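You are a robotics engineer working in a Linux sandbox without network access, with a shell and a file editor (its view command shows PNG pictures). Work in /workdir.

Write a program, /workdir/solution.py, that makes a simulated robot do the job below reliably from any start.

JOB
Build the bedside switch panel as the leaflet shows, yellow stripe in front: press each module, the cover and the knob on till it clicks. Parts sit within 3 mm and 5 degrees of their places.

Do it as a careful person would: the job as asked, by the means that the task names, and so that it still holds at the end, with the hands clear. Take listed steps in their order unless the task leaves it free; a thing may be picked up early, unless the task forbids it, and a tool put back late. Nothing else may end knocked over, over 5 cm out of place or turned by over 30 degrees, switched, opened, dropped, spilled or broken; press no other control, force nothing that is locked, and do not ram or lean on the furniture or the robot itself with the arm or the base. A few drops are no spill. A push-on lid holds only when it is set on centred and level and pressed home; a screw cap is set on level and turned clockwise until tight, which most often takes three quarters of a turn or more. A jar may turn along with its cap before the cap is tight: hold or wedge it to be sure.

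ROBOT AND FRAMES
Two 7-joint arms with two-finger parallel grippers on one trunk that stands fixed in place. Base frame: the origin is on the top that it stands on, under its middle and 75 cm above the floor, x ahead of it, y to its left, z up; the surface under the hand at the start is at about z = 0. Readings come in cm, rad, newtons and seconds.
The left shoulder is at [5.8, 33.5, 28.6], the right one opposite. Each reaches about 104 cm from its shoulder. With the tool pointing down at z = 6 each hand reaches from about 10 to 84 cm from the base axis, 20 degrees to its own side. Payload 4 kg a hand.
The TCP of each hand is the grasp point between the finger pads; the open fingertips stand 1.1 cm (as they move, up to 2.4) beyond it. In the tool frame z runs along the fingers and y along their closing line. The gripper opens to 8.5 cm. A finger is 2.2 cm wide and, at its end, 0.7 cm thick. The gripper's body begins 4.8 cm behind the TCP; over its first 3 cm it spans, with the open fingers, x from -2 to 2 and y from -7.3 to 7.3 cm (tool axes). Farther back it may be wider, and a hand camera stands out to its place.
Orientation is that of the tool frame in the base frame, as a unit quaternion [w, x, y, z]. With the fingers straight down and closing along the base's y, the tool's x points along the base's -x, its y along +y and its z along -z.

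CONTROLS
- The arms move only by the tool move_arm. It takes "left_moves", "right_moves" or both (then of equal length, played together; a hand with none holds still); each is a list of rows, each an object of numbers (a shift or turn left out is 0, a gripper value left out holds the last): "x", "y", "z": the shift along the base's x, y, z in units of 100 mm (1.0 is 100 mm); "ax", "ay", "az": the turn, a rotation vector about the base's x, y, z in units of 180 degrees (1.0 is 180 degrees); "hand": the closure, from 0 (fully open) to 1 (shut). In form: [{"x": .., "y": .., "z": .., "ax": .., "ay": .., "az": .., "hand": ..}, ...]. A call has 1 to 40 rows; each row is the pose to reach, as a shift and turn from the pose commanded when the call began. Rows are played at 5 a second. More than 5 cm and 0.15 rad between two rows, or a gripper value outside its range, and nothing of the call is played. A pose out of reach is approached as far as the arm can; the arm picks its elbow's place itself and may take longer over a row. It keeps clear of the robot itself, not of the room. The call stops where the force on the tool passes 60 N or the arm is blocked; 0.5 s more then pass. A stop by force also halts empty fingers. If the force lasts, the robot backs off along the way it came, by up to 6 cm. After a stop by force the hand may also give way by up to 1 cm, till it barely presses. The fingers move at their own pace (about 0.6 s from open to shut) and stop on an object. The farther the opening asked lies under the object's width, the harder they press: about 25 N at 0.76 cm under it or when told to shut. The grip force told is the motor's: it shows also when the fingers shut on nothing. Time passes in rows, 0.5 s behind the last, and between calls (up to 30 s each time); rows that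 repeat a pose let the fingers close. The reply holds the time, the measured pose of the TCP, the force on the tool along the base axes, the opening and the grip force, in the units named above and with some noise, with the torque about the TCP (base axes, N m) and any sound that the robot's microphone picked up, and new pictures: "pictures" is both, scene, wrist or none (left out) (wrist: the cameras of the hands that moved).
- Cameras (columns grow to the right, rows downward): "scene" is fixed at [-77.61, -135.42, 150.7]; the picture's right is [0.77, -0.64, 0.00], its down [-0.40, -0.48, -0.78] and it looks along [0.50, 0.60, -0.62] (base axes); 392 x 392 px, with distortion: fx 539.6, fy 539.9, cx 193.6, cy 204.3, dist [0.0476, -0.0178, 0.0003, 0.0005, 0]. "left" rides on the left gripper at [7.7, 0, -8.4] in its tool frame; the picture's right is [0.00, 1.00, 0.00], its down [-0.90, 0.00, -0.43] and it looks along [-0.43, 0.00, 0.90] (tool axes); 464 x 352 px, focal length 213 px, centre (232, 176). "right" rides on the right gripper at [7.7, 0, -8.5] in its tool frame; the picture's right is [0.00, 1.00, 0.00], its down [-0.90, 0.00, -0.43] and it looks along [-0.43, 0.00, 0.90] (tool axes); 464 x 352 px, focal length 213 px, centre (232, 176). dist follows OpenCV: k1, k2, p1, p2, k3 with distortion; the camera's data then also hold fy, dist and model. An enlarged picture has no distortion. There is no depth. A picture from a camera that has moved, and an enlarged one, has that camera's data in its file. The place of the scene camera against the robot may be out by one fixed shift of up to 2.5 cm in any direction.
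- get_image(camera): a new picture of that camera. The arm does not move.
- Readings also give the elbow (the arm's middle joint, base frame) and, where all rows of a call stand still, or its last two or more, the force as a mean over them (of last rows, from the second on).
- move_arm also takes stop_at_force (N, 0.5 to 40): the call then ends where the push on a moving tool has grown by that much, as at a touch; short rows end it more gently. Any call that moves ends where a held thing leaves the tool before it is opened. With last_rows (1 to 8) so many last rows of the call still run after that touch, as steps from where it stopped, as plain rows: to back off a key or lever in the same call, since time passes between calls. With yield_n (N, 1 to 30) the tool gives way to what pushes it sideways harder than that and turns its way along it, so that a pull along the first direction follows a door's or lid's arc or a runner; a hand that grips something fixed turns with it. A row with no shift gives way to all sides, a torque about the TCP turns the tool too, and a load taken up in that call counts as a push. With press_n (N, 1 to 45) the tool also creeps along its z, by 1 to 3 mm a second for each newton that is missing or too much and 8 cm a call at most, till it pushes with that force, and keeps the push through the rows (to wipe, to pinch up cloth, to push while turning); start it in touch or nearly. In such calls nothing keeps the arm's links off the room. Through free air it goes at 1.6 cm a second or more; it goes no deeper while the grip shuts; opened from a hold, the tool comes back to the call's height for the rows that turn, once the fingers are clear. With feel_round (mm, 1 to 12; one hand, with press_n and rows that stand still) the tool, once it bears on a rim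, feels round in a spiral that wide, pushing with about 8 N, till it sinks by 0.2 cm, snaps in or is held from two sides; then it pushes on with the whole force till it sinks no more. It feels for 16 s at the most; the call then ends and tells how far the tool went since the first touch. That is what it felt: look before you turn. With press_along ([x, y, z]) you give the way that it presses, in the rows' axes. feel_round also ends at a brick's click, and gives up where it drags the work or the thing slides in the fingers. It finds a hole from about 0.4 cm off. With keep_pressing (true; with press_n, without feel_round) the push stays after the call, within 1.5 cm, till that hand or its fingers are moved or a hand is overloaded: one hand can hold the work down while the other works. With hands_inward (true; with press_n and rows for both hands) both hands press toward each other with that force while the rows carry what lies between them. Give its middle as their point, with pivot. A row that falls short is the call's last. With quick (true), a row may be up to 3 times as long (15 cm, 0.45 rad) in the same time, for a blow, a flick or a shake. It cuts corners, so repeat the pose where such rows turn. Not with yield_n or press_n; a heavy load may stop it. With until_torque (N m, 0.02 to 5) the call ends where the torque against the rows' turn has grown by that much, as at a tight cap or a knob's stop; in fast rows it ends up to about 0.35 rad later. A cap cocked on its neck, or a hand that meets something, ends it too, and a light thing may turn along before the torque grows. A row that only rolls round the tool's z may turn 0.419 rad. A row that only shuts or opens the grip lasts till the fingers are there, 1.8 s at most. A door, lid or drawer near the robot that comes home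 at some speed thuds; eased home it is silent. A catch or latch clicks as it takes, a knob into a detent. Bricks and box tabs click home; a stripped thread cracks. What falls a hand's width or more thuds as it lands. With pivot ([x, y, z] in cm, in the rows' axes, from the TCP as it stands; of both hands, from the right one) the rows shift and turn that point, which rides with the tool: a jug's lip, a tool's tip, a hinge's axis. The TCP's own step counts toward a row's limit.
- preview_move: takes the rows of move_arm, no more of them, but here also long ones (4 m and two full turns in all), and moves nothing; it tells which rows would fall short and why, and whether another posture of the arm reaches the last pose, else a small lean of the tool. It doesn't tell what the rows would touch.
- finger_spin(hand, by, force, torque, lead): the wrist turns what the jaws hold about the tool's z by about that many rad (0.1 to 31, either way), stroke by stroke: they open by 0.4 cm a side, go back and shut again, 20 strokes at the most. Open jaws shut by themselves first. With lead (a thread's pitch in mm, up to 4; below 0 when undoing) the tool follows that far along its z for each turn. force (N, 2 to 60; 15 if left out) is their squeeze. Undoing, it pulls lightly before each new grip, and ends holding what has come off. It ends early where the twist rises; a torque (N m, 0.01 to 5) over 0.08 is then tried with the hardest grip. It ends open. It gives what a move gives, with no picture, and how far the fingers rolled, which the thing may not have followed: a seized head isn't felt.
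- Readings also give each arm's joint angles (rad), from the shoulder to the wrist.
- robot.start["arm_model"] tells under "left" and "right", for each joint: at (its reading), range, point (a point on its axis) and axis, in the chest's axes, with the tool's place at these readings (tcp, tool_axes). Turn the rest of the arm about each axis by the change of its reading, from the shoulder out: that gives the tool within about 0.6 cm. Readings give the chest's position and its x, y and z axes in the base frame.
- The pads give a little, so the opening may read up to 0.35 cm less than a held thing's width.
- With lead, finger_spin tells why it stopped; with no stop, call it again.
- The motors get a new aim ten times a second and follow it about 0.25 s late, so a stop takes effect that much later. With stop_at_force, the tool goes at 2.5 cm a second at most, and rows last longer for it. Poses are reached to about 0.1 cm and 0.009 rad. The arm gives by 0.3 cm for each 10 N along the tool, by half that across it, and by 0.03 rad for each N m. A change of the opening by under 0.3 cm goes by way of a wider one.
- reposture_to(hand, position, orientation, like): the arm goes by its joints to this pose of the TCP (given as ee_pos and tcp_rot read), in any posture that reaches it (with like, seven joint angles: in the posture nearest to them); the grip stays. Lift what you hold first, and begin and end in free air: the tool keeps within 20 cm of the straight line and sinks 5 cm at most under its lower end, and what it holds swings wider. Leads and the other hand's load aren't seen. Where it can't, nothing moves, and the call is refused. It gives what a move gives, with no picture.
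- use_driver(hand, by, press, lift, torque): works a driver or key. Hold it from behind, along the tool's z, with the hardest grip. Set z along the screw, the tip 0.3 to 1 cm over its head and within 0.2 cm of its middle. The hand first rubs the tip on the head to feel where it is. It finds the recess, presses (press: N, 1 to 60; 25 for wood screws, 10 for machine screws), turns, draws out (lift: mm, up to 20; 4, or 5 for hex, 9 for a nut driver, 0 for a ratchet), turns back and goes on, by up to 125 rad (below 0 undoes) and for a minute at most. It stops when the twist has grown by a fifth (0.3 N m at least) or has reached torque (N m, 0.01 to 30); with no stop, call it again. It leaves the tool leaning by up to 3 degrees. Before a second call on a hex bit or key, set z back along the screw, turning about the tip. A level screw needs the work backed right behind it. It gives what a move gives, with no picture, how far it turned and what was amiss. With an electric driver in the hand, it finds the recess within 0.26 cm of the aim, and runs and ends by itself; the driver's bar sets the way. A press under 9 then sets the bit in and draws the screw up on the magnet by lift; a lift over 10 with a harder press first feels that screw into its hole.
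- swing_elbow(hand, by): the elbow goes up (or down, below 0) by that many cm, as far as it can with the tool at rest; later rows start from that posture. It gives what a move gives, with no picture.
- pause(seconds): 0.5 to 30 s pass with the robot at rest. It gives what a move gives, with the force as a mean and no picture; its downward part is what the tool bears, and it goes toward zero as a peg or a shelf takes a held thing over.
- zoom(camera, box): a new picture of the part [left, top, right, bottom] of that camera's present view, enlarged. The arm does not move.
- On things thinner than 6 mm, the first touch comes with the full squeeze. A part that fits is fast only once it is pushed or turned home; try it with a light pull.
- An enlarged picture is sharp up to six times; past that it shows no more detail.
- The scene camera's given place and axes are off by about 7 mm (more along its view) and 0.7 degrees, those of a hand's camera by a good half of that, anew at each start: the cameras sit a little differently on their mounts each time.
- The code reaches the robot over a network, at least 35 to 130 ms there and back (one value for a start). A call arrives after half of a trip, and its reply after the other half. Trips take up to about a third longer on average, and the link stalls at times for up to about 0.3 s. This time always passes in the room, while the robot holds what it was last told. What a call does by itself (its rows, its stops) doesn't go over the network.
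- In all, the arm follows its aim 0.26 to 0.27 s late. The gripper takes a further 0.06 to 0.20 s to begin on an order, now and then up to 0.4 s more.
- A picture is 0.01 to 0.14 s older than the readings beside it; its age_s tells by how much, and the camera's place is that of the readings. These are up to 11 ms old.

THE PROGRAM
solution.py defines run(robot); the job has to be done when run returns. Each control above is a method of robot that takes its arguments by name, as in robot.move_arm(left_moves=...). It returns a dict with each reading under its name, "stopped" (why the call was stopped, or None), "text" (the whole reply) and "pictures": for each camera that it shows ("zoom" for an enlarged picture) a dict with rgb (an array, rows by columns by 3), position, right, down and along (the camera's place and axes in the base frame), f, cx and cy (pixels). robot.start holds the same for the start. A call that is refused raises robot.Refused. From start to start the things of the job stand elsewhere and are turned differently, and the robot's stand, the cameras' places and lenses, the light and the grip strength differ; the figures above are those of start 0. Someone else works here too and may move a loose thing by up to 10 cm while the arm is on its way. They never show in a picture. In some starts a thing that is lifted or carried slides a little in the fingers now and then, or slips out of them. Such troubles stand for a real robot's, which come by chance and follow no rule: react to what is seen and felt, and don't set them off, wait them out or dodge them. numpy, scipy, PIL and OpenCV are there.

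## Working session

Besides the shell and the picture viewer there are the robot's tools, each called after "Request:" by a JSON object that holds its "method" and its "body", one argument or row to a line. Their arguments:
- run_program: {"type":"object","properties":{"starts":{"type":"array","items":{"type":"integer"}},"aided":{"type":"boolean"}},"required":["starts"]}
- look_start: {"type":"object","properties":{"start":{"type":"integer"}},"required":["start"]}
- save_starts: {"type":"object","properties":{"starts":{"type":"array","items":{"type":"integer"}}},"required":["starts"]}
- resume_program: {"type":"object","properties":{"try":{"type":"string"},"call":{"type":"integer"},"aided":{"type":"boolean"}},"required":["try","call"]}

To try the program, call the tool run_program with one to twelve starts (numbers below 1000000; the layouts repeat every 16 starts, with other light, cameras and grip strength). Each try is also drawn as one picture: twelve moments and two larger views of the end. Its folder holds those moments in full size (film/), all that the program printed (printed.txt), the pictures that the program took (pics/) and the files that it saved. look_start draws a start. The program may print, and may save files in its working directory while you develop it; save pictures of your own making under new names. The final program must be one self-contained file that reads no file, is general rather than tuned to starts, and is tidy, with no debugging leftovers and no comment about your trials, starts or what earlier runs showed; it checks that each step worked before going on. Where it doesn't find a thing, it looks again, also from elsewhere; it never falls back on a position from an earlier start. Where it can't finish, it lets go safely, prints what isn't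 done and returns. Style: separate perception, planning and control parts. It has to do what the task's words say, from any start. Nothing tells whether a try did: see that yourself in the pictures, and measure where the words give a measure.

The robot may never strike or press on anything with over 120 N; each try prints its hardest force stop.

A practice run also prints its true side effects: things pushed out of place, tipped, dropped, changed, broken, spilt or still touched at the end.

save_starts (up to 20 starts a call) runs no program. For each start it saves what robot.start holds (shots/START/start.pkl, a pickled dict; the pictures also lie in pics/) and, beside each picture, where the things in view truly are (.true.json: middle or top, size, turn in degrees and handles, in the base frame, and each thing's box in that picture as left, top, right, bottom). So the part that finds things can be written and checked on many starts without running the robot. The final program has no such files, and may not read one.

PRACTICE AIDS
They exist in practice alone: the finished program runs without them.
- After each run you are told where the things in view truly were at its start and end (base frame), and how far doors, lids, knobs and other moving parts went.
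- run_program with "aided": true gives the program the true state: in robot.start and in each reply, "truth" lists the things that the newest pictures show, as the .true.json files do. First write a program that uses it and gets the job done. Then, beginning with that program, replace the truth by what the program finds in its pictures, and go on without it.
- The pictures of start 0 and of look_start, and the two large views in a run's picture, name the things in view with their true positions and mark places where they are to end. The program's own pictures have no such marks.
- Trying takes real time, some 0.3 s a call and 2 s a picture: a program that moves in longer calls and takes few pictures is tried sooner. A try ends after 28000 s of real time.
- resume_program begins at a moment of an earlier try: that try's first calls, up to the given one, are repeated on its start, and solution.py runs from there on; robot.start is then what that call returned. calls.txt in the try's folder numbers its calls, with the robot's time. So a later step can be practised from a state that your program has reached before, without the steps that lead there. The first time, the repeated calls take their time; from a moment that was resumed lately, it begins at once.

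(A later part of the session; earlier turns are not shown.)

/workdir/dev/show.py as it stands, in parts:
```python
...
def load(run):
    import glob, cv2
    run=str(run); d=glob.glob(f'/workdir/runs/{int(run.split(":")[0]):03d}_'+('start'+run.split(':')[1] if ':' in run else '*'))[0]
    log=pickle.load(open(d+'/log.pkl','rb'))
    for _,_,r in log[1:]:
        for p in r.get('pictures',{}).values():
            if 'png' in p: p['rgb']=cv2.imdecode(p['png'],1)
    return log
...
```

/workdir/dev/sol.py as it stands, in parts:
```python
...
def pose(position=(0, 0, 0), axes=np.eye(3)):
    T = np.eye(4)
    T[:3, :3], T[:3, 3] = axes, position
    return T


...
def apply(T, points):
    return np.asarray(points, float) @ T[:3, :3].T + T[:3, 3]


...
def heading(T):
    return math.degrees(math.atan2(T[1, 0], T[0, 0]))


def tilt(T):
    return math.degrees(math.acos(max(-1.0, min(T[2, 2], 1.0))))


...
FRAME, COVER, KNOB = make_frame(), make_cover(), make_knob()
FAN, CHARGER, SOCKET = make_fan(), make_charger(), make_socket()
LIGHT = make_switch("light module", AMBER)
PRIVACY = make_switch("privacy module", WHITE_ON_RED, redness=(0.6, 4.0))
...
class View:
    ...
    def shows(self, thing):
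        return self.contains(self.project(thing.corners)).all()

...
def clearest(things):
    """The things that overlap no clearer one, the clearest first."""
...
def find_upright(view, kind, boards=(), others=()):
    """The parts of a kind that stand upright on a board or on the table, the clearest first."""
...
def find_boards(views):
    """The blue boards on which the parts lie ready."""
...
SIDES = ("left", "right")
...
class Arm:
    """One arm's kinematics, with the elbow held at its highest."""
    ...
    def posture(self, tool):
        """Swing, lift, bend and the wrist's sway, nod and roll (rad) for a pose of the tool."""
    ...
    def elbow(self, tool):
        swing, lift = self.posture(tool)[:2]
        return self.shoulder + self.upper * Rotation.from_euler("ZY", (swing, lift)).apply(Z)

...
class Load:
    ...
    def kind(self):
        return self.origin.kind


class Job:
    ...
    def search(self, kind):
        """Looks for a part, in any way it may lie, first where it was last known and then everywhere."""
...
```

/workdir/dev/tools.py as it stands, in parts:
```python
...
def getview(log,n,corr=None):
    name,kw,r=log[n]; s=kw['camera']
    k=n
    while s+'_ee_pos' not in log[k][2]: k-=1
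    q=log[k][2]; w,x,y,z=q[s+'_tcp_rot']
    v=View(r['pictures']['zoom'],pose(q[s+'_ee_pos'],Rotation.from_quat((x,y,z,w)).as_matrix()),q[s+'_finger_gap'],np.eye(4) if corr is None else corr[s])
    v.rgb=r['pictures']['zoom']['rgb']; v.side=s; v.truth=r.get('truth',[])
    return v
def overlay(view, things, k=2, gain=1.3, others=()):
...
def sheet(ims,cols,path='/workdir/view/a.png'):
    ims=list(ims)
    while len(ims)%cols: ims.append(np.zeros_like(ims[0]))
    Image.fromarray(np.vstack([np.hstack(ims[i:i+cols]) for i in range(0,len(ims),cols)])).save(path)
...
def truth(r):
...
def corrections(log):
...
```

```bash
cd /workdir/dev; export OMP_NUM_THREADS=1; cat > nt.sh <<'E'
#!/bin/bash
# nt.sh RUN START from to
awk -v a=$3 -v b=$4 '{n=substr($1,2)+0} n>=a && n<=b' /workdir/runs/$(printf %03d $1)_start$2/notes.txt | cut -c1-${5:-150} | sed 's/  */ /g'
E
chmod +x nt.sh; ./nt.sh 16 8 78 112; python3 show.py 16:8 88 100 t q | cut -c1-260 | grep -v zoom; echo; grep -B3 -A1 "stopped on" ../runs/016_start10/notes.txt | cut -c1-150 | head -40;  grep -B3 -A1 "stopped on" ../runs/016_start5/notes.txt | cut -c1-150
```

```text
[78] re light@[31.17 24.04 0.86],-91,0,s0.93 0.05
[80] [23.21, 11.09, 9.92] F=[-0.1, 0.4, 0.1] gap=4.48 REACH
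[80] SETBACK the left arm was stopped on its way
[81] [23.19, 11.08, 9.88] F=[-1.0, -0.6, -0.2] gap=4.48 REACH
[81] SETBACK the left arm was stopped on its way
[82] [23.19, 11.08, 9.88] F=[-1.0, 0.0, -0.3] gap=4.48 REACH
[82] SETBACK the left arm was stopped on its way
[82] put_back 
[82] set_down 
[86] look_at_load -> light@[31.44 23.82 4.08],-91,0,s0.85 
[88] [31.18, 23.64, 4.47] F=[-1.0, 0.5, 1.2] gap=4.48 the force on the tool changed by as much as 
[90] search light
[93] search -> light@[31.25 23.92 0.8 ],-92,0,s0.94 knob@[ 22.07 -26.99 0.8 ],-118,0,s0.93 light@[21.71 35.72 0.8 ],22,0,s0.92 cover@[ 31.08 -22
[93] pick left light@[31.25 23.92 0.8 ],-92,0,s0.94 g(w=4.48,c=0.0,lean=0)
[95] re light@[31.31 23.84 0.92],-92,0,s0.94 0.12
[98] re light@[31.31 23.85 0.87],-92,0,s0.94 0.04
[100] [23.38, 10.95, 9.64] F=[-0.3, 0.0, -0.7] gap=4.48 REACH
[100] SETBACK the left arm was stopped on its way
[101] [23.33, 10.89, 9.85] F=[-0.1, -0.6, -0.6] gap=4.48 REACH
[101] SETBACK the left arm was stopped on its way
[102] [23.32, 10.89, 9.84] F=[-0.2, -1.2, 0.1] gap=4.48 REACH
[102] SETBACK the left arm was stopped on its way
[102] put_back 
[102] set_down 
[106] look_at_load -> light@[31.32 23.92 4.1 ],-92,0,s0.83 
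[108] [31.42, 23.5, 4.55] F=[-0.9, -0.3, -0.7] gap=4.48 the force on the tool changed by as much as 
[110] search light
[112] search -> light@[31.52 23.84 0.8 ],-92,0,s0.95 knob@[ 22.07 -26.99 0.8 ],-118,0,s0.93 light@[21.71 35.72 0.8 ],22,0,s0.92 cover@[ 31.08 -2
[112] pick left light@[31.52 23.84 0.8 ],-92,0,s0.95 g(w=4.48,c=0.0,lean=0)
88 move_ l 23 {'stop_at_force': 3} 209.4 [31.18, 23.64, 4.47] F [-1.0, 0.5, 1.2] gap 4.48 40.4 q [2.875, -0.604, 2.403, 2.436, 1.049, 0.457, 0.213] [29.29, 37.48, 63.23]  stopped in row 15 (left hand): the force on the tool changed by as muc
89 move_ l 1  210.4 [31.26, 23.7, 4.47] F [0.5, 0.8, -0.9] gap 5.52 0.0 q [2.887, -0.599, 2.416, 2.44, 1.063, 0.452, 0.197] [28.99, 37.16, 63.5]  
90 move_ l 7  212.6 [31.26, 23.68, 11.6] F [0.2, -0.4, -0.3] gap 5.57 0.1 q [2.576, -0.45, 2.03, 2.363, 0.67, 0.686, 0.531] [21.65, 41.09, 66.77]  
91 move_ l 19  217.5 [30.95, 23.71, 27.81] F [0.6, 0.4, 0.1] gap 8.49 0.0 q [2.105, 0.271, 2.08, 2.04, -0.244, 1.246, 0.079] [1.34, 22.17, 68.86]  
92 swing l 0 {'by': 40} 219.9 [30.94, 23.69, 27.81] F [1.0, -0.5, -0.9] gap 8.49 0.0 q [2.943, 0.086, 2.71, 2.03, -0.033, 1.19, -0.218] [2.73, 30.74, 70.39]  
94 move_ l 20  229.6 [31.19, 23.67, 11.55] F [0.3, -0.2, 0.2] gap 5.5 0.0 q [2.704, -0.358, 2.253, 2.361, 0.489, 0.609, 0.773] [19.71, 37.44, 68.19]  
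96 move_ l 4  231.2 [31.35, 23.56, 6.86] F [-0.3, -0.2, 0.6] gap 5.5 0.0 q [2.906, -0.483, 2.473, 2.412, 0.735, 0.447, 0.541] [25.14, 35.9, 65.91]  
97 move_ l 11 {'stop_at_force': 5} 234.0 [31.23, 23.59, 4.54] F [-0.4, 0.2, -0.2] gap 5.5 0.1 q [2.855, -0.607, 2.384, 2.445, 1.084, 0.454, 0.188] [29.2, 38.29, 63.26]  
99 move_ l 1  235.9 [31.24, 23.59, 4.57] F [0.0, 0.5, 0.9] gap 4.48 40.6 q [2.855, -0.606, 2.382, 2.445, 1.082, 0.456, 0.185] [29.2, 38.29, 63.26]  
100 move_ l 13  238.7 [23.38, 10.95, 9.64] F [-0.3, 0.0, -0.7] gap 4.48 40.5 q [3.06, -0.881, 1.66, 2.361, 1.091, 1.042, -0.543] [38.15, 34.38, 55.87]  

[99]    re light@[20.87 30.3   0.92],163,0,s0.98 0.12
[102]    re light@[20.88 30.29  0.91],163,0,s0.98 0.02
[104]      [20.33, 30.47, 8.55] F=[0.6, -0.1, -1.0] gap=4.48   REACH
[104] SETBACK the right arm was stopped on its way
[105]      [20.36, 30.49, 8.6] F=[0.6, 0.3, 0.5] gap=4.48   REACH
[105] SETBACK the right arm was stopped on its way
[106]      [20.36, 30.48, 8.58] F=[0.2, -0.3, 0.5] gap=4.48   REACH
[106] SETBACK the right arm was stopped on its way
[106] put_back 
[106] set_down 
[107]      [20.36, 30.48, 8.58] F=[0.4, -0.1, 0.1] gap=4.48   REACH
[107] SETBACK the right arm was stopped on its way
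[107] put_back 
[107] set_down 
[108]      [20.36, 30.48, 8.58] F=[-0.5, -0.7, -1.2] gap=4.48   REACH
[109] SETBACK the right arm was stopped on its way
[109] put_back 
[97]   press -> 
[97] pick right light@[16.96 26.82  0.8 ],-90,0,s0.88 g(w=4.48,c=0.0,lean=0)
[100]      [17.77, 24.33, 12.42] F=[-0.3, 0.1, -0.4] gap=5.53   REACH
[100] SETBACK the right arm was stopped on its way
[100] pick right light@[16.96 26.82  0.8 ],-90,0,s0.88 g(w=2.19,c=2.9,lean=0)
[101]      [17.76, 24.34, 12.45] F=[0.0, 0.4, 0.3] gap=3.24   REACH
[101] SETBACK the right arm was stopped on its way
[101] pick right light@[16.96 26.82  0.8 ],-90,0,s0.88 g(w=4.48,c=0.8,lean=22)
```

```bash
cd /workdir/dev; export OMP_NUM_THREADS=1; cat > qs.py <<'E'
from tools import *
log=show.load(sys.argv[1]); s=sys.argv[2]; a,b=int(sys.argv[3]),int(sys.argv[4]); arm=Arm(log[0][2],s)
for n,(name,kw,r) in list(enumerate(log))[a:b+1]:
    if name!='zoom' and (s+'_moves' in kw or kw.get('hand')==s or n==0):
        w,x,y,z=r[s+'_tcp_rot']; T=pose(r[s+'_ee_pos'],Rotation.from_quat((x,y,z,w)).as_matrix())
        print(n,name[:5],T[:3,3].round(),f'h{heading(T):.0f}','q',np.array(r[s+'_joint angles']),'el',np.array(r[s+'_elbow']).round(),'model',arm.posture(T)[:2],arm.elbow(T).round(),'REACH'*('out of reach' in r['text']))
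E
python3 qs.py 16:8 left 0 82 | sed 's/  */ /g'; python3 qs.py 16:10 right 95 112| sed 's/  */ /g'; python3 qs.py 16:5 right 97 103| sed 's/  */ /g'; python3 -c "
import show
l=show.load('16:10'); print(l[104][2]['text'][-500:]); print(l[0][2]['arm_model']['left']['range'])"
```

```text
0 start [49. 32. 36.] h-180 q [ 2.32 -0.64 1.62 1.4 0.64 1.68 2.54] el [23. 50. 63.] model [-0.02 0.28] [18. 33. 69.] 
2 move_ [42. 39. 43.] h-28 q [ 2.15 -0.17 2.19 1.36 0.14 1.68 0.55] el [11. 38. 70.] model [0.16 0.13] [11. 34. 70.] 
3 move_ [41. 40. 44.] h-0 q [ 2.17 -0.13 2.3 1.34 0.1 1.72 0.15] el [10. 36. 70.] model [0.2 0.11] [11. 34. 70.] 
9 move_ [26. 12. 31.] h-0 q [ 2.29 0.39 1.97 1.9 -0.37 1.41 -0.22] el [-4. 20. 67.] model [-0.81 -0.03] [ 5. 34. 71.] 
10 swing [26. 12. 31.] h-0 q [ 2.58 0.17 2.01 1.9 -0.16 1.32 -0.52] el [ 0. 28. 70.] model [-0.8 -0.02] [ 5. 34. 71.] REACH
12 move_ [21. -2. 28.] h0 q [ 2.12 0.38 1.33 1.76 -0.39 1.3 -0.71] el [-2. 18. 67.] model [-1.16 0.2 ] [ 9. 25. 70.] 
13 swing [21. -2. 28.] h0 q [ 1.49 0.2 0.4 1.74 -0.08 1.22 -1.07] el [ 7. 25. 70.] model [-1.16 0.2 ] [ 9. 25. 70.] REACH
15 move_ [22. 2. 13.] h-90 q [ 1.18 0.35 0.09 2.09 -0.05 0.7 0.52] el [12. 20. 68.] model [-1.11 0.36] [13. 20. 68.] 
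17 move_ [18. -2. 13.] h-0 q [ 1.6 0.41 0.48 2.04 -0.27 0.75 -0.94] el [ 6. 16. 67.] model [-1.23 0.39] [11. 18. 68.] 
19 move_ [20. -5. 13.] h65 q [ 1.77 0.54 0.79 1.94 -0.49 0.87 -1.86] el [ 3. 11. 65.] model [-1.21 0.45] [12. 16. 66.] 
21 move_ [41. 40. 44.] h0 q [ 1.86 -0.36 1.6 1.35 0.36 1.78 -0.18] el [11. 46. 68.] model [0.19 0.12] [11. 34. 70.] 
22 swing [41. 40. 44.] h0 q [ 1.92 -0.21 1.89 1.35 0.21 1.73 0.01] el [10. 40. 70.] model [0.19 0.11] [11. 34. 70.] REACH
35 move_ [26. 31. 28.] h-0 q [ 1.88 0.5 2.4 2.15 -0.34 1.38 0.65] el [ 1. 13. 65.] model [-0.09 -0.22] [-3. 34. 70.] 
36 swing [26. 31. 28.] h-0 q [ 2.61 0.27 2.77 2.14 -0.1 1.25 0.21] el [-3. 25. 69.] model [-0.09 -0.22] [-3. 34. 70.] REACH
38 move_ [41. 40. 44.] h0 q [ 2.31 -0.12 2.47 1.34 0.08 1.71 0.17] el [10. 35. 70.] model [0.19 0.11] [11. 34. 70.] 
74 move_ [31. 24. 11.] h-90 q [ 2.76 -0.34 2.33 2.38 0.45 0.57 0.79] el [19. 37. 68.] model [-0.36 0.25] [16. 29. 69.] 
76 move_ [31. 24. 7.] h-90 q [ 2.89 -0.48 2.46 2.42 0.74 0.45 0.52] el [25. 36. 66.] model [-0.35 0.4 ] [21. 27. 67.] 
77 move_ [31. 24. 4.] h-90 q [ 2.87 -0.6 2.4 2.44 1.08 0.45 0.17] el [29. 38. 64.] model [-0.35 0.48] [24. 26. 66.] 
79 move_ [31. 24. 4.] h-90 q [ 2.86 -0.6 2.4 2.44 1.08 0.45 0.17] el [29. 38. 63.] model [-0.35 0.48] [24. 26. 66.] 
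80 move_ [23. 11. 10.] h-90 q [ 3.06 -0.91 1.61 2.36 1.1 1.09 -0.58] el [39. 35. 55.] model [-0.91 0.32] [14. 23. 69.] REACH
81 move_ [23. 11. 10.] h-90 q [ 3.06 -0.91 1.62 2.36 1.1 1.09 -0.58] el [39. 34. 55.] model [-0.91 0.32] [14. 23. 69.] REACH
82 move_ [23. 11. 10.] h-90 q [ 3.06 -0.91 1.62 2.36 1.1 1.09 -0.58] el [39. 34. 55.] model [-0.91 0.32] [14. 23. 69.] REACH
96 move_ [21. 27. 13.] h-17 q [-1.47 -1.09 -2.07 1. -0.9 1.47 -1.12] el [ 1. 4. 48.] model [1.32 0.9 ] [14. -1. 55.] 
97 move_ [21. 30. 12.] h-17 q [-1.5 -1.15 -2.08 0.86 -0.92 1.5 -1.21] el [ 2. 5. 45.] model [1.34 0.98] [14. 1. 52.] REACH
98 swing [21. 30. 12.] h-17 q [-1.63 -1.03 -2.57 0.88 -0.5 1.34 -1.37] el [ 7. 3. 50.] model [1.34 0.98] [14. 1. 52.] REACH
100 move_ [21. 30. 7.] h-16 q [-1.63 -1.08 -2.6 0.94 -0.5 1.24 -1.34] el [ 7. 4. 48.] model [1.34 1.03] [14. 2. 50.] 
101 move_ [20. 31. 4.] h-17 q [-1.63 -1.11 -2.6 0.94 -0.53 1.2 -1.35] el [ 7. 5. 47.] model [1.35 1.07] [14. 3. 49.] 
103 move_ [20. 31. 4.] h-17 q [-1.62 -1.11 -2.6 0.95 -0.53 1.2 -1.34] el [ 6. 5. 47.] model [1.35 1.06] [14. 3. 49.] 
104 move_ [20. 30. 9.] h-17 q [-1.63 -1.06 -2.59 0.92 -0.5 1.27 -1.36] el [ 6. 4. 49.] model [1.35 1.01] [14. 2. 51.] REACH
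105 move_ [20. 30. 9.] h-17 q [-1.63 -1.05 -2.59 0.92 -0.5 1.27 -1.36] el [ 7. 4. 49.] model [1.35 1.01] [14. 2. 51.] REACH
106 move_ [20. 30. 9.] h-17 q [-1.63 -1.05 -2.59 0.92 -0.5 1.27 -1.36] el [ 7. 4. 49.] model [1.35 1.01] [14. 2. 51.] REACH
107 move_ [20. 30. 9.] h-17 q [-1.63 -1.05 -2.59 0.92 -0.5 1.27 -1.36] el [ 7. 4. 49.] model [1.35 1.01] [14. 2. 51.] REACH
108 move_ [20. 30. 9.] h-17 q [-1.63 -1.05 -2.59 0.92 -0.5 1.27 -1.36] el [ 7. 4. 49.] model [1.35 1.01] [14. 2. 51.] REACH
109 move_ [21. 28. 6.] h30 q [-1.64 -1.03 -2.62 1.07 -0.49 1.16 -0.47] el [ 7. 3. 50.] model [1.32 0.98] [15. 1. 52.] 
110 move_ [25. 20. 7.] h-45 q [-1.55 -0.96 -2.34 1.36 -0.72 1.12 -1.48] el [ 3. 2. 52.] model [1.23 0.83] [16. -4. 57.] 
111 swing [24. 20. 7.] h-45 q [-1.9 -0.83 -3.04 1.38 -0.1 0.94 -1.9 ] el [14. -3. 57.] model [1.23 0.83] [16. -4. 57.] REACH
99 move_ [18. 24. 13.] h86 q [-1.53 -0.86 -2.56 1.24 -0.47 1.19 0.49] el [ 3. -1. 56.] model [1.36 0.8 ] [12. -4. 58.] 
100 move_ [18. 24. 12.] h87 q [-1.53 -0.87 -2.56 1.22 -0.47 1.19 0.5 ] el [ 3. -1. 55.] model [1.37 0.81] [12. -3. 58.] REACH
101 move_ [18. 24. 12.] h86 q [-1.53 -0.87 -2.56 1.22 -0.47 1.19 0.49] el [ 3. -1. 55.] model [1.37 0.81] [12. -3. 58.] REACH
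102 move_ [17. 23. 11.] h90 q [-1.56 -0.67 -2.67 1.75 -0.84 0.55 0.99] el [ 4. -7. 62.] model [1.33 0.62] [12. -9. 63.] 
1.0]
right_wrist_torque: [0.01, -0.01, 0.01]
right_finger_gap: 4.48
right_grip_force: 28.4
right_joint angles: [-1.627, -1.056, -2.594, 0.922, -0.497, 1.267, -1.361]
right_elbow: [6.43, 3.62, 48.95]
right hand out of reach, approached as far as the arm can: row 2 (row 2: the arm would meet the other arm; short by 1.2 cm and 0.0 rad)
right joints allow a turn about the tool's z of: [1.745, -2.793]
chest position: [-0.0, -0.02, 28.58]
chest axes: [[1.0, 0.0, 0.0], [0.0, 1.0, 0.0], [0.0, 0.0, 1.0]]
[[-3.05433, 3.05433], [-2.19911, 2.19911], [-3.05433, 3.05433], [0.03491, 2.53073], [-3.05433, 3.05433], [-2.04204, 2.04204], [-3.05433, 3.05433]]
```

```bash
cd /workdir/dev; export OMP_NUM_THREADS=1; cat > t_reach.py <<'E'
from tools import *
import re
def seg(a,b,c,d):
    P=np.linspace(a,b,60); Q=np.linspace(c,d,60); D=norm(P[:,None]-Q,axis=2); i,j=np.unravel_index(D.argmin(),D.shape); return round(D.min(),1),P[i].round(),Q[j].round()
for run in sys.argv[1:]:
    log=show.load(run); arms={s:Arm(log[0][2],s) for s in SIDES}; last=None
    print(run,'start q',[np.array(log[0][2][s+'_joint angles'])[:3] for s in SIDES])
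    for n,(name,kw,r) in enumerate(log):
        if name=='move_arm' and 'out of reach' in r['text']:
            s='left' if 'left_moves' in kw else 'right'; o=SIDES[s=='left']
            why=re.search(r'\(row \d+: ([^;]*)',r['text']).group(1)
            w,x,y,z=r[s+'_tcp_rot']; T=pose(r[s+'_ee_pos'],Rotation.from_quat((x,y,z,w)).as_matrix()); wrist=apply(T,-arms[s].hand*Z)
            if last is not None and norm(last-T[:3,3])<1: continue
            last=T[:3,3]
            print(n,s,why,T[:3,3].round(1),f'h{heading(T):.0f} lean{180-tilt(T):.0f}','wrist',wrist.round(),'oth el',np.round(r[o+'_elbow']),'oq',np.array(r[o+'_joint angles'])[:3],'hand-upper',seg(T[:3,3],wrist,arms[o].shoulder,np.array(r[o+'_elbow'])),'fore-upper',seg(np.array(r[s+'_elbow']),wrist,arms[o].shoulder,np.array(r[o+'_elbow']))[0])
E
python3 t_reach.py 15:1 15:0 15:3 15:6 16:2 16:4 16:5 16:8 16:9 16:10 16:14 16:15 2>&1 | sed 's/array//g; s/np.float64//g; s/[(),]//g; s/  */ /g'; python3 - <<'E'
import pickle,glob,numpy as np
for f in sorted(glob.glob('/workdir/shots/*/start.pkl')):
    s=pickle.load(open(f,'rb')); print(f.split('/')[3],[np.round(s[k+'_joint angles'],1)[:3].tolist() for k in('left','right')],end='; ')
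E
```

```text
15:1 start q [[-0.1 0.35 0.47] [0.88 0.42 0.03]]
36 right the arm would meet the other arm [18.6 31.2 12. ] h13 lean0 wrist [19. 31. 43.] oth el [11. 32. 71.] oq [0.32 0.1 0.61] hand-upper 11.2 [19. 31. 43.] [ 8. 33. 44.] fore-upper 11.2
15:0 start q [[-0.46 0.61 -1.22] [-0.08 0.33 -0.74]]
15:3 start q [[0.11 0.23 0.49] [ 0.44 0.42 -0.22]]
15:6 start q [[-0.07 0.29 -0.61] [-0.12 0.35 -0.77]]
16:2 start q [[-0.61 0.53 -1.43] [-0.21 0.3 -0.8 ]]
16:4 start q [[ 0.29 0.6 -0.42] [ 2.04 -0.53 1.27]]
16:5 start q [[ 0.27 0.43 -0.44] [-0.76 0.75 -1.51]]
100 right the arm would meet the other arm [17.8 24.3 12.4] h87 lean0 wrist [18. 24. 43.] oth el [13. 27. 70.] oq [0.83 0.2 1.32] hand-upper 11.2 [18. 24. 43.] [ 9. 30. 46.] fore-upper 11.2
16:8 start q [[ 2.32 -0.64 1.62] [-0.07 0.35 -0.73]]
80 left joint 1 at its end 1 is at the shoulder [23.2 11.1 9.9] h-90 lean0 wrist [23. 11. 41.] oth el [ 10. -34. 71.] oq [-0.05 0.1 0.17] hand-upper 47.1 [23. 11. 41.] [ 7. -33. 41.] fore-upper 47.1
161 left joint 1 at its end 1 is at the shoulder [23.2 10.3 11. ] h-90 lean0 wrist [23. 10. 42.] oth el [ 10. -34. 70.] oq [-0.05 0.1 0.17] hand-upper 46.3 [23. 10. 42.] [ 7. -33. 43.] fore-upper 46.3
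16:9 start q [[-0.86 0.48 -1.27] [ 0.56 0.26 -0.21]]
16:10 start q [[-0.41 0.5 -0.97] [-0.4 0.33 -1.03]]
97 right the arm would meet the other arm [20.6 30.3 11.7] h-17 lean0 wrist [21. 30. 43.] oth el [12. 29. 70.] oq [0.75 0.16 1.16] hand-upper 12.5 [21. 30. 43.] [ 8. 31. 45.] fore-upper 10.5
104 right the arm would meet the other arm [20.3 30.5 8.6] h-17 lean0 wrist [20. 30. 39.] oth el [12. 29. 70.] oq [0.75 0.16 1.16] hand-upper 12.7 [20. 30. 39.] [ 8. 32. 41.] fore-upper 11.6
16:14 start q [[1.15 0.31 1.67] [ 0.71 0.31 -0.07]]
16:15 start q [[ 0.12 0.35 -0.53] [-0.74 0.7 -1.49]]
0 [[-0.5, 0.6, -1.2], [-0.1, 0.3, -0.7]]; 1 [[-0.1, 0.3, 0.5], [0.9, 0.4, 0.0]]; 10 [[-0.4, 0.5, -1.0], [-0.4, 0.3, -1.0]]; 102 [[-0.1, 0.2, -0.6], [-0.6, 0.4, -1.3]]; 11 [[-0.1, 0.3, 0.6], [0.8, 0.4, -0.0]]; 12 [[-0.2, 0.5, -0.7], [-0.1, 0.4, -0.7]]; 13 [[0.1, 0.3, -0.4], [-0.2, 0.3, -0.8]]; 14 [[1.1, 0.3, 1.7], [0.7, 0.3, -0.1]]; 15 [[0.1, 0.4, -0.5], [-0.7, 0.7, -1.5]]; 16 [[0.0, 0.4, -0.6], [-0.1, 0.3, -0.8]]; 2 [[-0.6, 0.5, -1.4], [-0.2, 0.3, -0.8]]; 215 [[0.6, 0.8, -0.2], [0.2, 0.4, 0.9]]; 3 [[0.1, 0.2, 0.5], [0.4, 0.4, -0.2]]; 37 [[0.2, 0.4, -0.5], [-0.8, 0.6, -1.5]]; 4 [[0.3, 0.6, -0.4], [2.0, -0.5, 1.3]]; 4460 [[-0.3, 0.5, -0.9], [-0.1, 0.3, -0.8]]; 5 [[0.3, 0.4, -0.4], [-0.8, 0.8, -1.5]]; 6 [[-0.1, 0.3, -0.6], [-0.1, 0.3, -0.8]]; 7 [[0.2, 0.8, -0.5], [0.6, 0.4, 1.2]]; 77773 [[-0.0, 0.3, -0.5], [-0.0, 0.3, -0.7]]; 8 [[2.3, -0.6, 1.6], [-0.1, 0.4, -0.7]]; 9 [[-0.9, 0.5, -1.3], [0.6, 0.3, -0.2]]; 
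```

```bash
cd /workdir/dev; export OMP_NUM_THREADS=1; python3 qs.py 16:10 right 0 96 | sed 's/  */ /g' | awk '{print $1,$2,$3,$4,$5,$6,"q",$8,$9,$10,$11, "|", $(NF-7),$(NF-6),$(NF-5),$(NF-4),$(NF-3),$(NF-2),$(NF-1),$NF}' | awk 'NR<24 || NR%4==0' | cut -c1-110; python3 - <<'E'
from tools import *
for run in '15:1 15:0 15:3 15:6 16:2 16:4 16:5 16:8 16:9 16:10 16:14 16:15'.split():
    log=show.load(run); o=[]
    for s in SIDES:
        q=np.array([r[s+'_joint angles'] for n,kw,r in log if s+'_joint angles' in r])
        o.append((np.percentile(abs(q[:,2]),[50,90,100]).round(1).tolist(), sum(n=='swing_elbow' and kw['hand']==s for n,kw,r in log)))
    print(run,o)
E
```

```text
0 start [ 42. -19. 32.] q q [-0.4 0.33 -1.03 | 69.] model [0.37 0.18] [ 13. -30. 70.]
2 move_ [ 42. -19. 34.] q q [-0.4 0.32 -1.04 | 68.] model [0.37 0.17] [ 13. -30. 70.]
5 move_ [ 41. -37. 43.] q q [-0.52 0.12 -0.48 | model [-0.11 0.1 ] [ 10. -33. 70.]
6 move_ [ 41. -40. 44.] q q [-0.54 0.13 -0.39 | 70.] model [-0.2 0.11] [ 10. -34. 70.]
7 move_ [ 26. -12. 31.] q q [-0.11 -0.01 -0.88 | model [ 0.8 -0.03] [ 5. -34. 71.]
9 move_ [ 41. -40. 44.] q q [-0.56 0.13 -0.43 | 71.] model [-0.19 0.11] [ 11. -34. 70.]
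22 move_ [12. 1. 28.] h-0 q [-0.74 -0.43 -1.66 1.79 | 66.] model [1.38 0.12] [ 7. -28. 70.]
23 swing [12. 1. 28.] h-0 q [-1.44 -0.14 -2.69 1.81 | model [1.38 0.13] [ 7. -28. 70.] REACH
25 move_ [11. 4. 13.] h-65 q [-1.28 -0.47 -2.48 1.99 | model [1.44 0.4 ] [ 8. -17. 67.]
27 move_ [ 9. 1. 13.] q q [-1.35 -0.38 -2.64 | 67.] model [1.47 0.34] [ 7. -19. 68.]
29 move_ [13. -2. 13.] h90 q [-1.45 -0.33 -2.62 2.18 | 68.] model [1.35 0.29] [ 9. -21. 69.]
31 move_ [ 27. -27. 28.] q q [-1.75 0.29 -2.26 | model [ 0.31 -0.19] [ -2. -35. 70.]
33 move_ [ 41. -40. 44.] q q [-1.13 0.34 -1.36 | 69.] model [-0.2 0.11] [ 11. -34. 70.]
37 move_ [13. 1. 11.] h2 q [-1.38 -0.44 -2.54 2.12 | 66.] model [1.38 0.39] [ 9. -17. 68.]
39 move_ [13. 1. 7.] h2 q [-1.44 -0.55 -2.61 2.15 | model [1.38 0.5 ] [ 10. -13. 65.]
40 move_ [13. 1. 5.] h3 q [-1.5 -0.59 -2.69 2.17 | 63.] model [1.37 0.56] [ 10. -11. 64.]
42 move_ [13. 1. 5.] h3 q [-1.5 -0.59 -2.68 2.16 | 63.] model [1.37 0.56] [ 10. -11. 64.]
43 move_ [13. 1. 6.] h3 q [-1.48 -0.57 -2.66 2.16 | 64.] model [1.37 0.53] [ 10. -12. 65.]
44 move_ [22. 0. 5.] h2 q [-1.74 -0.6 -2.67 2.08 | 63.] model [1.13 0.56] [ 16. -13. 64.]
45 move_ [22. 1. 6.] h0 q [-1.73 -0.6 -2.66 2.08 | 63.] model [1.13 0.56] [ 16. -13. 64.]
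46 move_ [22. 1. 5.] h0 q [-1.74 -0.62 -2.67 2.09 | 63.] model [1.13 0.59] [ 16. -12. 64.]
47 move_ [22. 1. 5.] h0 q [-1.74 -0.62 -2.67 2.09 | 63.] model [1.13 0.58] [ 16. -12. 64.]
48 move_ [22. 1. 13.] h-0 q [-1.63 -0.46 -2.54 2.01 | model [1.13 0.4 ] [ 13. -18. 67.]
50 move_ [22. 22. 11.] h89 q [-1.64 -0.84 -2.63 1.29 | 56.] model [1.29 0.8 ] [14. -4. 58.]
56 move_ [22. 7. 10.] h90 q [-1.63 -0.61 -2.59 1.84 | 63.] model [1.19 0.56] [ 14. -12. 64.]
62 move_ [22. 7. 7.] h90 q [-1.66 -0.65 -2.63 1.87 | 62.] model [1.19 0.61] [ 15. -11. 63.]
66 move_ [22. 7. 13.] h90 q [-1.62 -0.56 -2.58 1.81 | 64.] model [1.19 0.51] [ 14. -14. 65.]
72 move_ [ 41. -40. 44.] q q [-2.45 -0.28 -1.81 | 69.] model [-0.2 0.11] [ 11. -34. 70.]
15:1 [([0.6, 0.9, 0.9], 0), ([0.4, 0.6, 0.8], 0)]
15:0 [([1.0, 1.3, 1.3], 1), ([0.3, 0.5, 1.2], 1)]
15:3 [([0.5, 1.0, 1.0], 0), ([0.2, 0.5, 0.7], 0)]
15:6 [([0.7, 0.7, 1.0], 1), ([0.4, 0.6, 1.2], 1)]
16:2 [([0.8, 1.2, 1.7], 1), ([0.3, 0.6, 1.2], 1)]
16:4 [([0.8, 0.8, 0.9], 1), ([0.4, 1.3, 2.5], 3)]
16:5 [([0.7, 1.3, 1.3], 1), ([2.2, 2.6, 3.0], 5)]
16:8 [([2.4, 2.6, 2.8], 14), ([0.2, 0.6, 1.2], 1)]
16:9 [([0.4, 0.6, 1.3], 2), ([0.2, 0.4, 0.7], 0)]
16:10 [([0.9, 1.4, 1.8], 1), ([1.9, 2.7, 3.0], 5)]
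16:14 [([2.4, 2.5, 2.9], 3), ([0.2, 0.5, 0.6], 0)]
16:15 [([1.2, 2.2, 2.2], 4), ([1.8, 2.7, 2.9], 3)]
```

```bash
cd /workdir/dev; export OMP_NUM_THREADS=1; ./nt.sh 16 14 60 75 400 | head -8; ./nt.sh 16 15 82 90 400 | head -6; for s in 2 4 5 9; do echo "== $s"; grep -B3 -A4 "does not go in" ../runs/016_start$s/notes.txt | grep -v "frame frame" | cut -c1-130| sed 's/  */ /g'; done; python3 t_slide.py 16:2 16:4 16:5 16:8 16:9 16:10 16:14 16:15
```

```text
[61] SETBACK the light module is no longer where it was
[61] search light
[70] Traceback (most recent call last):
[82] SETBACK the light module is no longer where it was
[82] search light
[89] Traceback (most recent call last):
== 2
[200] look_at_load -> knob@[24.96 6.2 6.34],-93,0,s0.91 
[205] [25.08, 6.61, 8.09] F=[-0.9, -1.7, 0.2] gap=2.58 the force on the tool changed by as much as 
[205] SETBACK the knob does not go in
[208] look_at_load -> knob@[25.09 6.58 6.27],-93,0,s0.90 
[212] [25.11, 6.72, 8.12] F=[0.7, 0.9, 0.4] gap=2.58 the force on the tool changed by as much as w 
[213] [25.03, 6.54, 7.13] F=[0.6, -0.6, 0.6] gap=2.58 snap it sank and bears again, or is held from two 
== 4
[192] look_at_load -> knob@[20.67 1.01 6.31],-91,0,s0.82 
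[197] [21.19, 1.07, 8.41] F=[0.2, 0.5, 1.4] gap=2.57 the force on the tool changed by as much as 
[197] SETBACK the knob does not go in
[200] look_at_load -> knob@[20.73 0.95 6.33],-91,0,s0.82 
[203] [21.08, 1.06, 7.43] F=[-2.8, 3.0, 13.2] gap=2.57 snap 
[207] placed knob@[ 0.03 -0.04 -0.05],0,1,s0.93
== 5
[207] look_at_load -> cover@[23.94 -3.78 6.68],-91,0,s0.84 
[212] [24.18, -5.01, 6.41] F=[0.4, 0.1, -0.1] gap=5.94 the force on the tool changed by as much as w 
[212] SETBACK the cover does not go in
[215] look_at_load -> cover@[23.96 -3.8 6.34],-90,0,s0.89 
[225] placed cover@[ 0.06 -0.01 0.12],0,0,s0.80
== 9
[60] look_at_load -> fan m@[27.13 11.78 6.17],-90,0,s0.90 
[63] [27.04, 11.73, 7.17] F=[-0.4, -0.6, 0.5] gap=4.49 the force on the tool changed by as much as 
[63] SETBACK the fan module does not go in
[66] look_at_load -> fan m@[27.01 11.8 6.25],-90,1,s0.96 
[75] placed fan m@[-0.05 -0. 0.25],0,0,s0.98
--
[88] look_at_load -> light@[27.14 8.47 6.19],-91,0,s0.91 
[90] [26.9, 8.14, 7.09] F=[-0.4, 1.5, 0.3] gap=4.49 the force on the tool changed by as much as w 
[90] SETBACK the light module does not go in
[93] look_at_load -> light@[26.92 8.47 6.26],-90,0,s0.90 
[95] [27.02, 8.17, 7.06] F=[-0.6, 1.1, -0.1] gap=4.49 the force on the tool changed by as much as w 
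[96] [27.03, 8.2, 5.71] F=[0.0, 0.3, 0.8] gap=4.49 it sank and bears again, or is held from two 
--
[232] look_at_load -> knob@[27.03 11.98 5.91],-90,1,s0.67 
[237] [27.13, 11.67, 8.52] F=[-0.7, -0.1, 1.3] gap=2.62 the force on the tool changed by as much as 
[237] SETBACK the knob does not go in
[240] look_at_load -> knob@[27. 11.85 6.18],-90,0,s0.70 
[245] [27.11, 11.72, 8.5] F=[0.1, -0.3, 1.2] gap=2.62 the force on the tool changed by as much as w 
[246] [27.0, 11.86, 7.52] F=[2.4, -0.1, 1.1] gap=2.62 snap it sank and bears again, or is held from two 
== 16:2
== 16:4
170 cover plate moved in hand [0.01 0.09 0.28] tilt 0 -> 1 tcp [20.72, -7.36, 8.16] lean 0
== 16:5
== 16:8
== 16:9
== 16:10
== 16:14
== 16:15
```

```bash
cd /workdir/dev; export OMP_NUM_THREADS=1; python3 - <<'E'
from tools import *
ims=[]
for run,a in (('16:14',61),('16:15',82)):
    log=show.load(run); corr,F=corrections(log)
    zs=[n for n in range(a+1,len(log)) if log[n][0]=='zoom']
    boards=find_boards([getview(log,n,corr) for n,(name,_,_) in enumerate(log) if name=='zoom'][:2])
    v=getview(log,zs[0],corr); f=find_upright(v,LIGHT,boards)
    print(run,zs,[(t.pose[:3,3],round(heading(t.pose)),round(t.score,2),v.shows(t)) for t in f],[(t.c,v.shows(t)) for t in truth(v.truth) if t.kind is LIGHT])
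    ims.append(overlay(v,f,1,1.3))
sheet(ims,2)
E
```

```text
16:14 [66, 68, 70] [(array([20.04, 31.46,  0.8 ]), -85, np.float64(0.82), np.True_), (array([17.5 , 42.23,  0.8 ]), -90, np.float64(0.53), np.False_)] [([20.1, 31.3, 2.6], np.True_), ([17.0, 42.0, 2.6], np.False_)]
16:15 [84, 86, 89] [(array([24.99, 18.23,  0.8 ]), 89, np.float64(0.53), np.True_)] [([23.3, 18.2, 2.6], np.False_), ([22.0, 27.0, 2.6], np.False_)]
```

View /workdir/view/a.png

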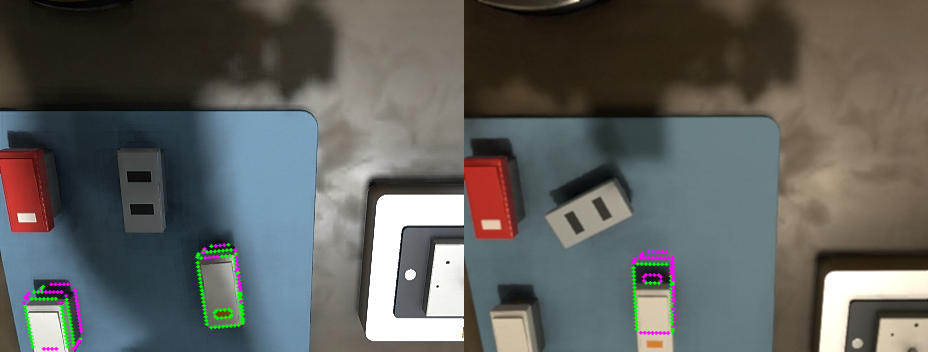

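```bash
cd /workdir/dev; export OMP_NUM_THREADS=1; for s in 14 15 2 4 5 8 9 10; do grep "survey" ../runs/016_start$s/notes.txt | sed 's/  */ /g; s/@\[[^]]*\]//g' | cut -c1-260; done; ./nt.sh 16 14 56 66 | head; python3 - <<'E'
from tools import *
log=show.load('16:14'); corr,F=corrections(log)
zs=[n for n in range(len(log)) if log[n][0]=='zoom']
boards=find_boards([getview(log,n,corr) for n in zs[:2]]); print([(b.centre,b.kind.size) for b in boards])
ims=[]
for n in zs[10:12]:
    v=getview(log,n,corr); f=[t for k in (FAN,LIGHT,PRIVACY,CHARGER,SOCKET,KNOB,COVER) for t in find_upright(v,k,boards)]
    print(n,[(t.kind.name[:5],t.pose[:2,3].round(),round(t.score,2),bool(v.shows(t))) for t in f if t.score>.6]); ims.append(overlay(v,clearest(f),1))
sheet(ims,2)
E
```

```text
[35] survey -> three,-90,0,s0.94 light,-90,0,s0.93 charg,-90,0,s0.91 knob,-123,0,s0.89 priva,-91,0,s0.88 cover,-90,1,s0.88 fan m,-90,0,s0.86
[37] survey -> fan m,-150,0,s0.98 knob,-115,0,s0.95 cover,-91,0,s0.94 three,-91,0,s0.94 light,-90,0,s0.92 charg,-154,0,s0.87 priva,-90,0,s0.83 light,-90,0,s0.79
[35] survey -> charg,-31,0,s0.94 cover,-90,0,s0.94 fan m,-90,0,s0.93 three,-89,0,s0.93 light,-90,0,s0.93 light,-147,0,s0.90 knob,-105,0,s0.90 priva,-90,0,s0.73
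[35] survey -> cover,-88,0,s0.94 fan m,-90,0,s0.93 knob,-83,0,s0.90 charg,-43,0,s0.89 three,-88,0,s0.87 light,-90,0,s0.83 light,12,0,s0.83 priva,-90,0,s0.79
[37] survey -> fan m,-90,0,s0.93 cover,-89,0,s0.93 knob,-96,0,s0.92 three,-89,0,s0.89 light,-90,0,s0.88 charg,-45,0,s0.87 priva,-90,0,s0.83 light,-90,0,s0.81
[37] survey -> fan m,-164,0,s0.95 light,-90,0,s0.93 knob,-118,0,s0.93 charg,-147,0,s0.92 light,22,0,s0.92 cover,-90,0,s0.92 three,-90,0,s0.91 priva,-157,0,s0.77
[33] survey -> knob,-97,0,s0.96 charg,-90,0,s0.95 fan m,-176,0,s0.95 cover,-90,1,s0.94 light,-90,0,s0.93 light,-90,0,s0.90 three,-90,0,s0.85 priva,-91,0,s0.76
[35] survey -> light,163,0,s0.98 fan m,-90,0,s0.95 light,-90,0,s0.95 cover,-90,0,s0.94 three,-90,0,s0.91 knob,-96,0,s0.90 charg,-60,0,s0.89 priva,-91,0,s0.88
[56] placed fan m@[ 0.04 -0.04 0.19],0,0,s0.96
[56] frame frame@[20.97 10.06 0. ],-90,0,s0.93
[56] placed fan m@[ 0.02 -0.01 0.19],0,0,s0.96
[56] press fan m
[58] [21.01, 16.67, 7.0] F=[0.5, 0.2, 0.3] gap=2.38 snap : the force on the tool changed by as much as 
[59] press -> 
[59] pick right light@[25.89 29.12 0.8 ],-90,0,s0.93 g(w=4.48,c=0.0,lean=0)
[61] SETBACK the light module is no longer where it was
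[61] search light
[(array([ 21.67, -16.5 ,   0.4 ]), (23.0, 17.33333396911621, 0.8)), (array([21.83, 35.67,  0.4 ]), (16.999996185302734, 20.666662216186523, 0.8))]
31 [('three', array([ 17., -12.]), np.float64(0.93), True), ('knob', array([ 17., -22.]), np.float64(0.89), True), ('cover', array([ 26., -17.]), np.float64(0.88), False)]
35 [('fan m', array([17., 32.]), np.float64(0.86), True), ('light', array([26., 29.]), np.float64(0.93), True), ('light', array([17., 42.]), np.float64(0.61), True), ('priva', array([26., 42.]), np.float64(0.88), True), ('charg', array([26., 36.]), np.float64(0.91), True)]
```

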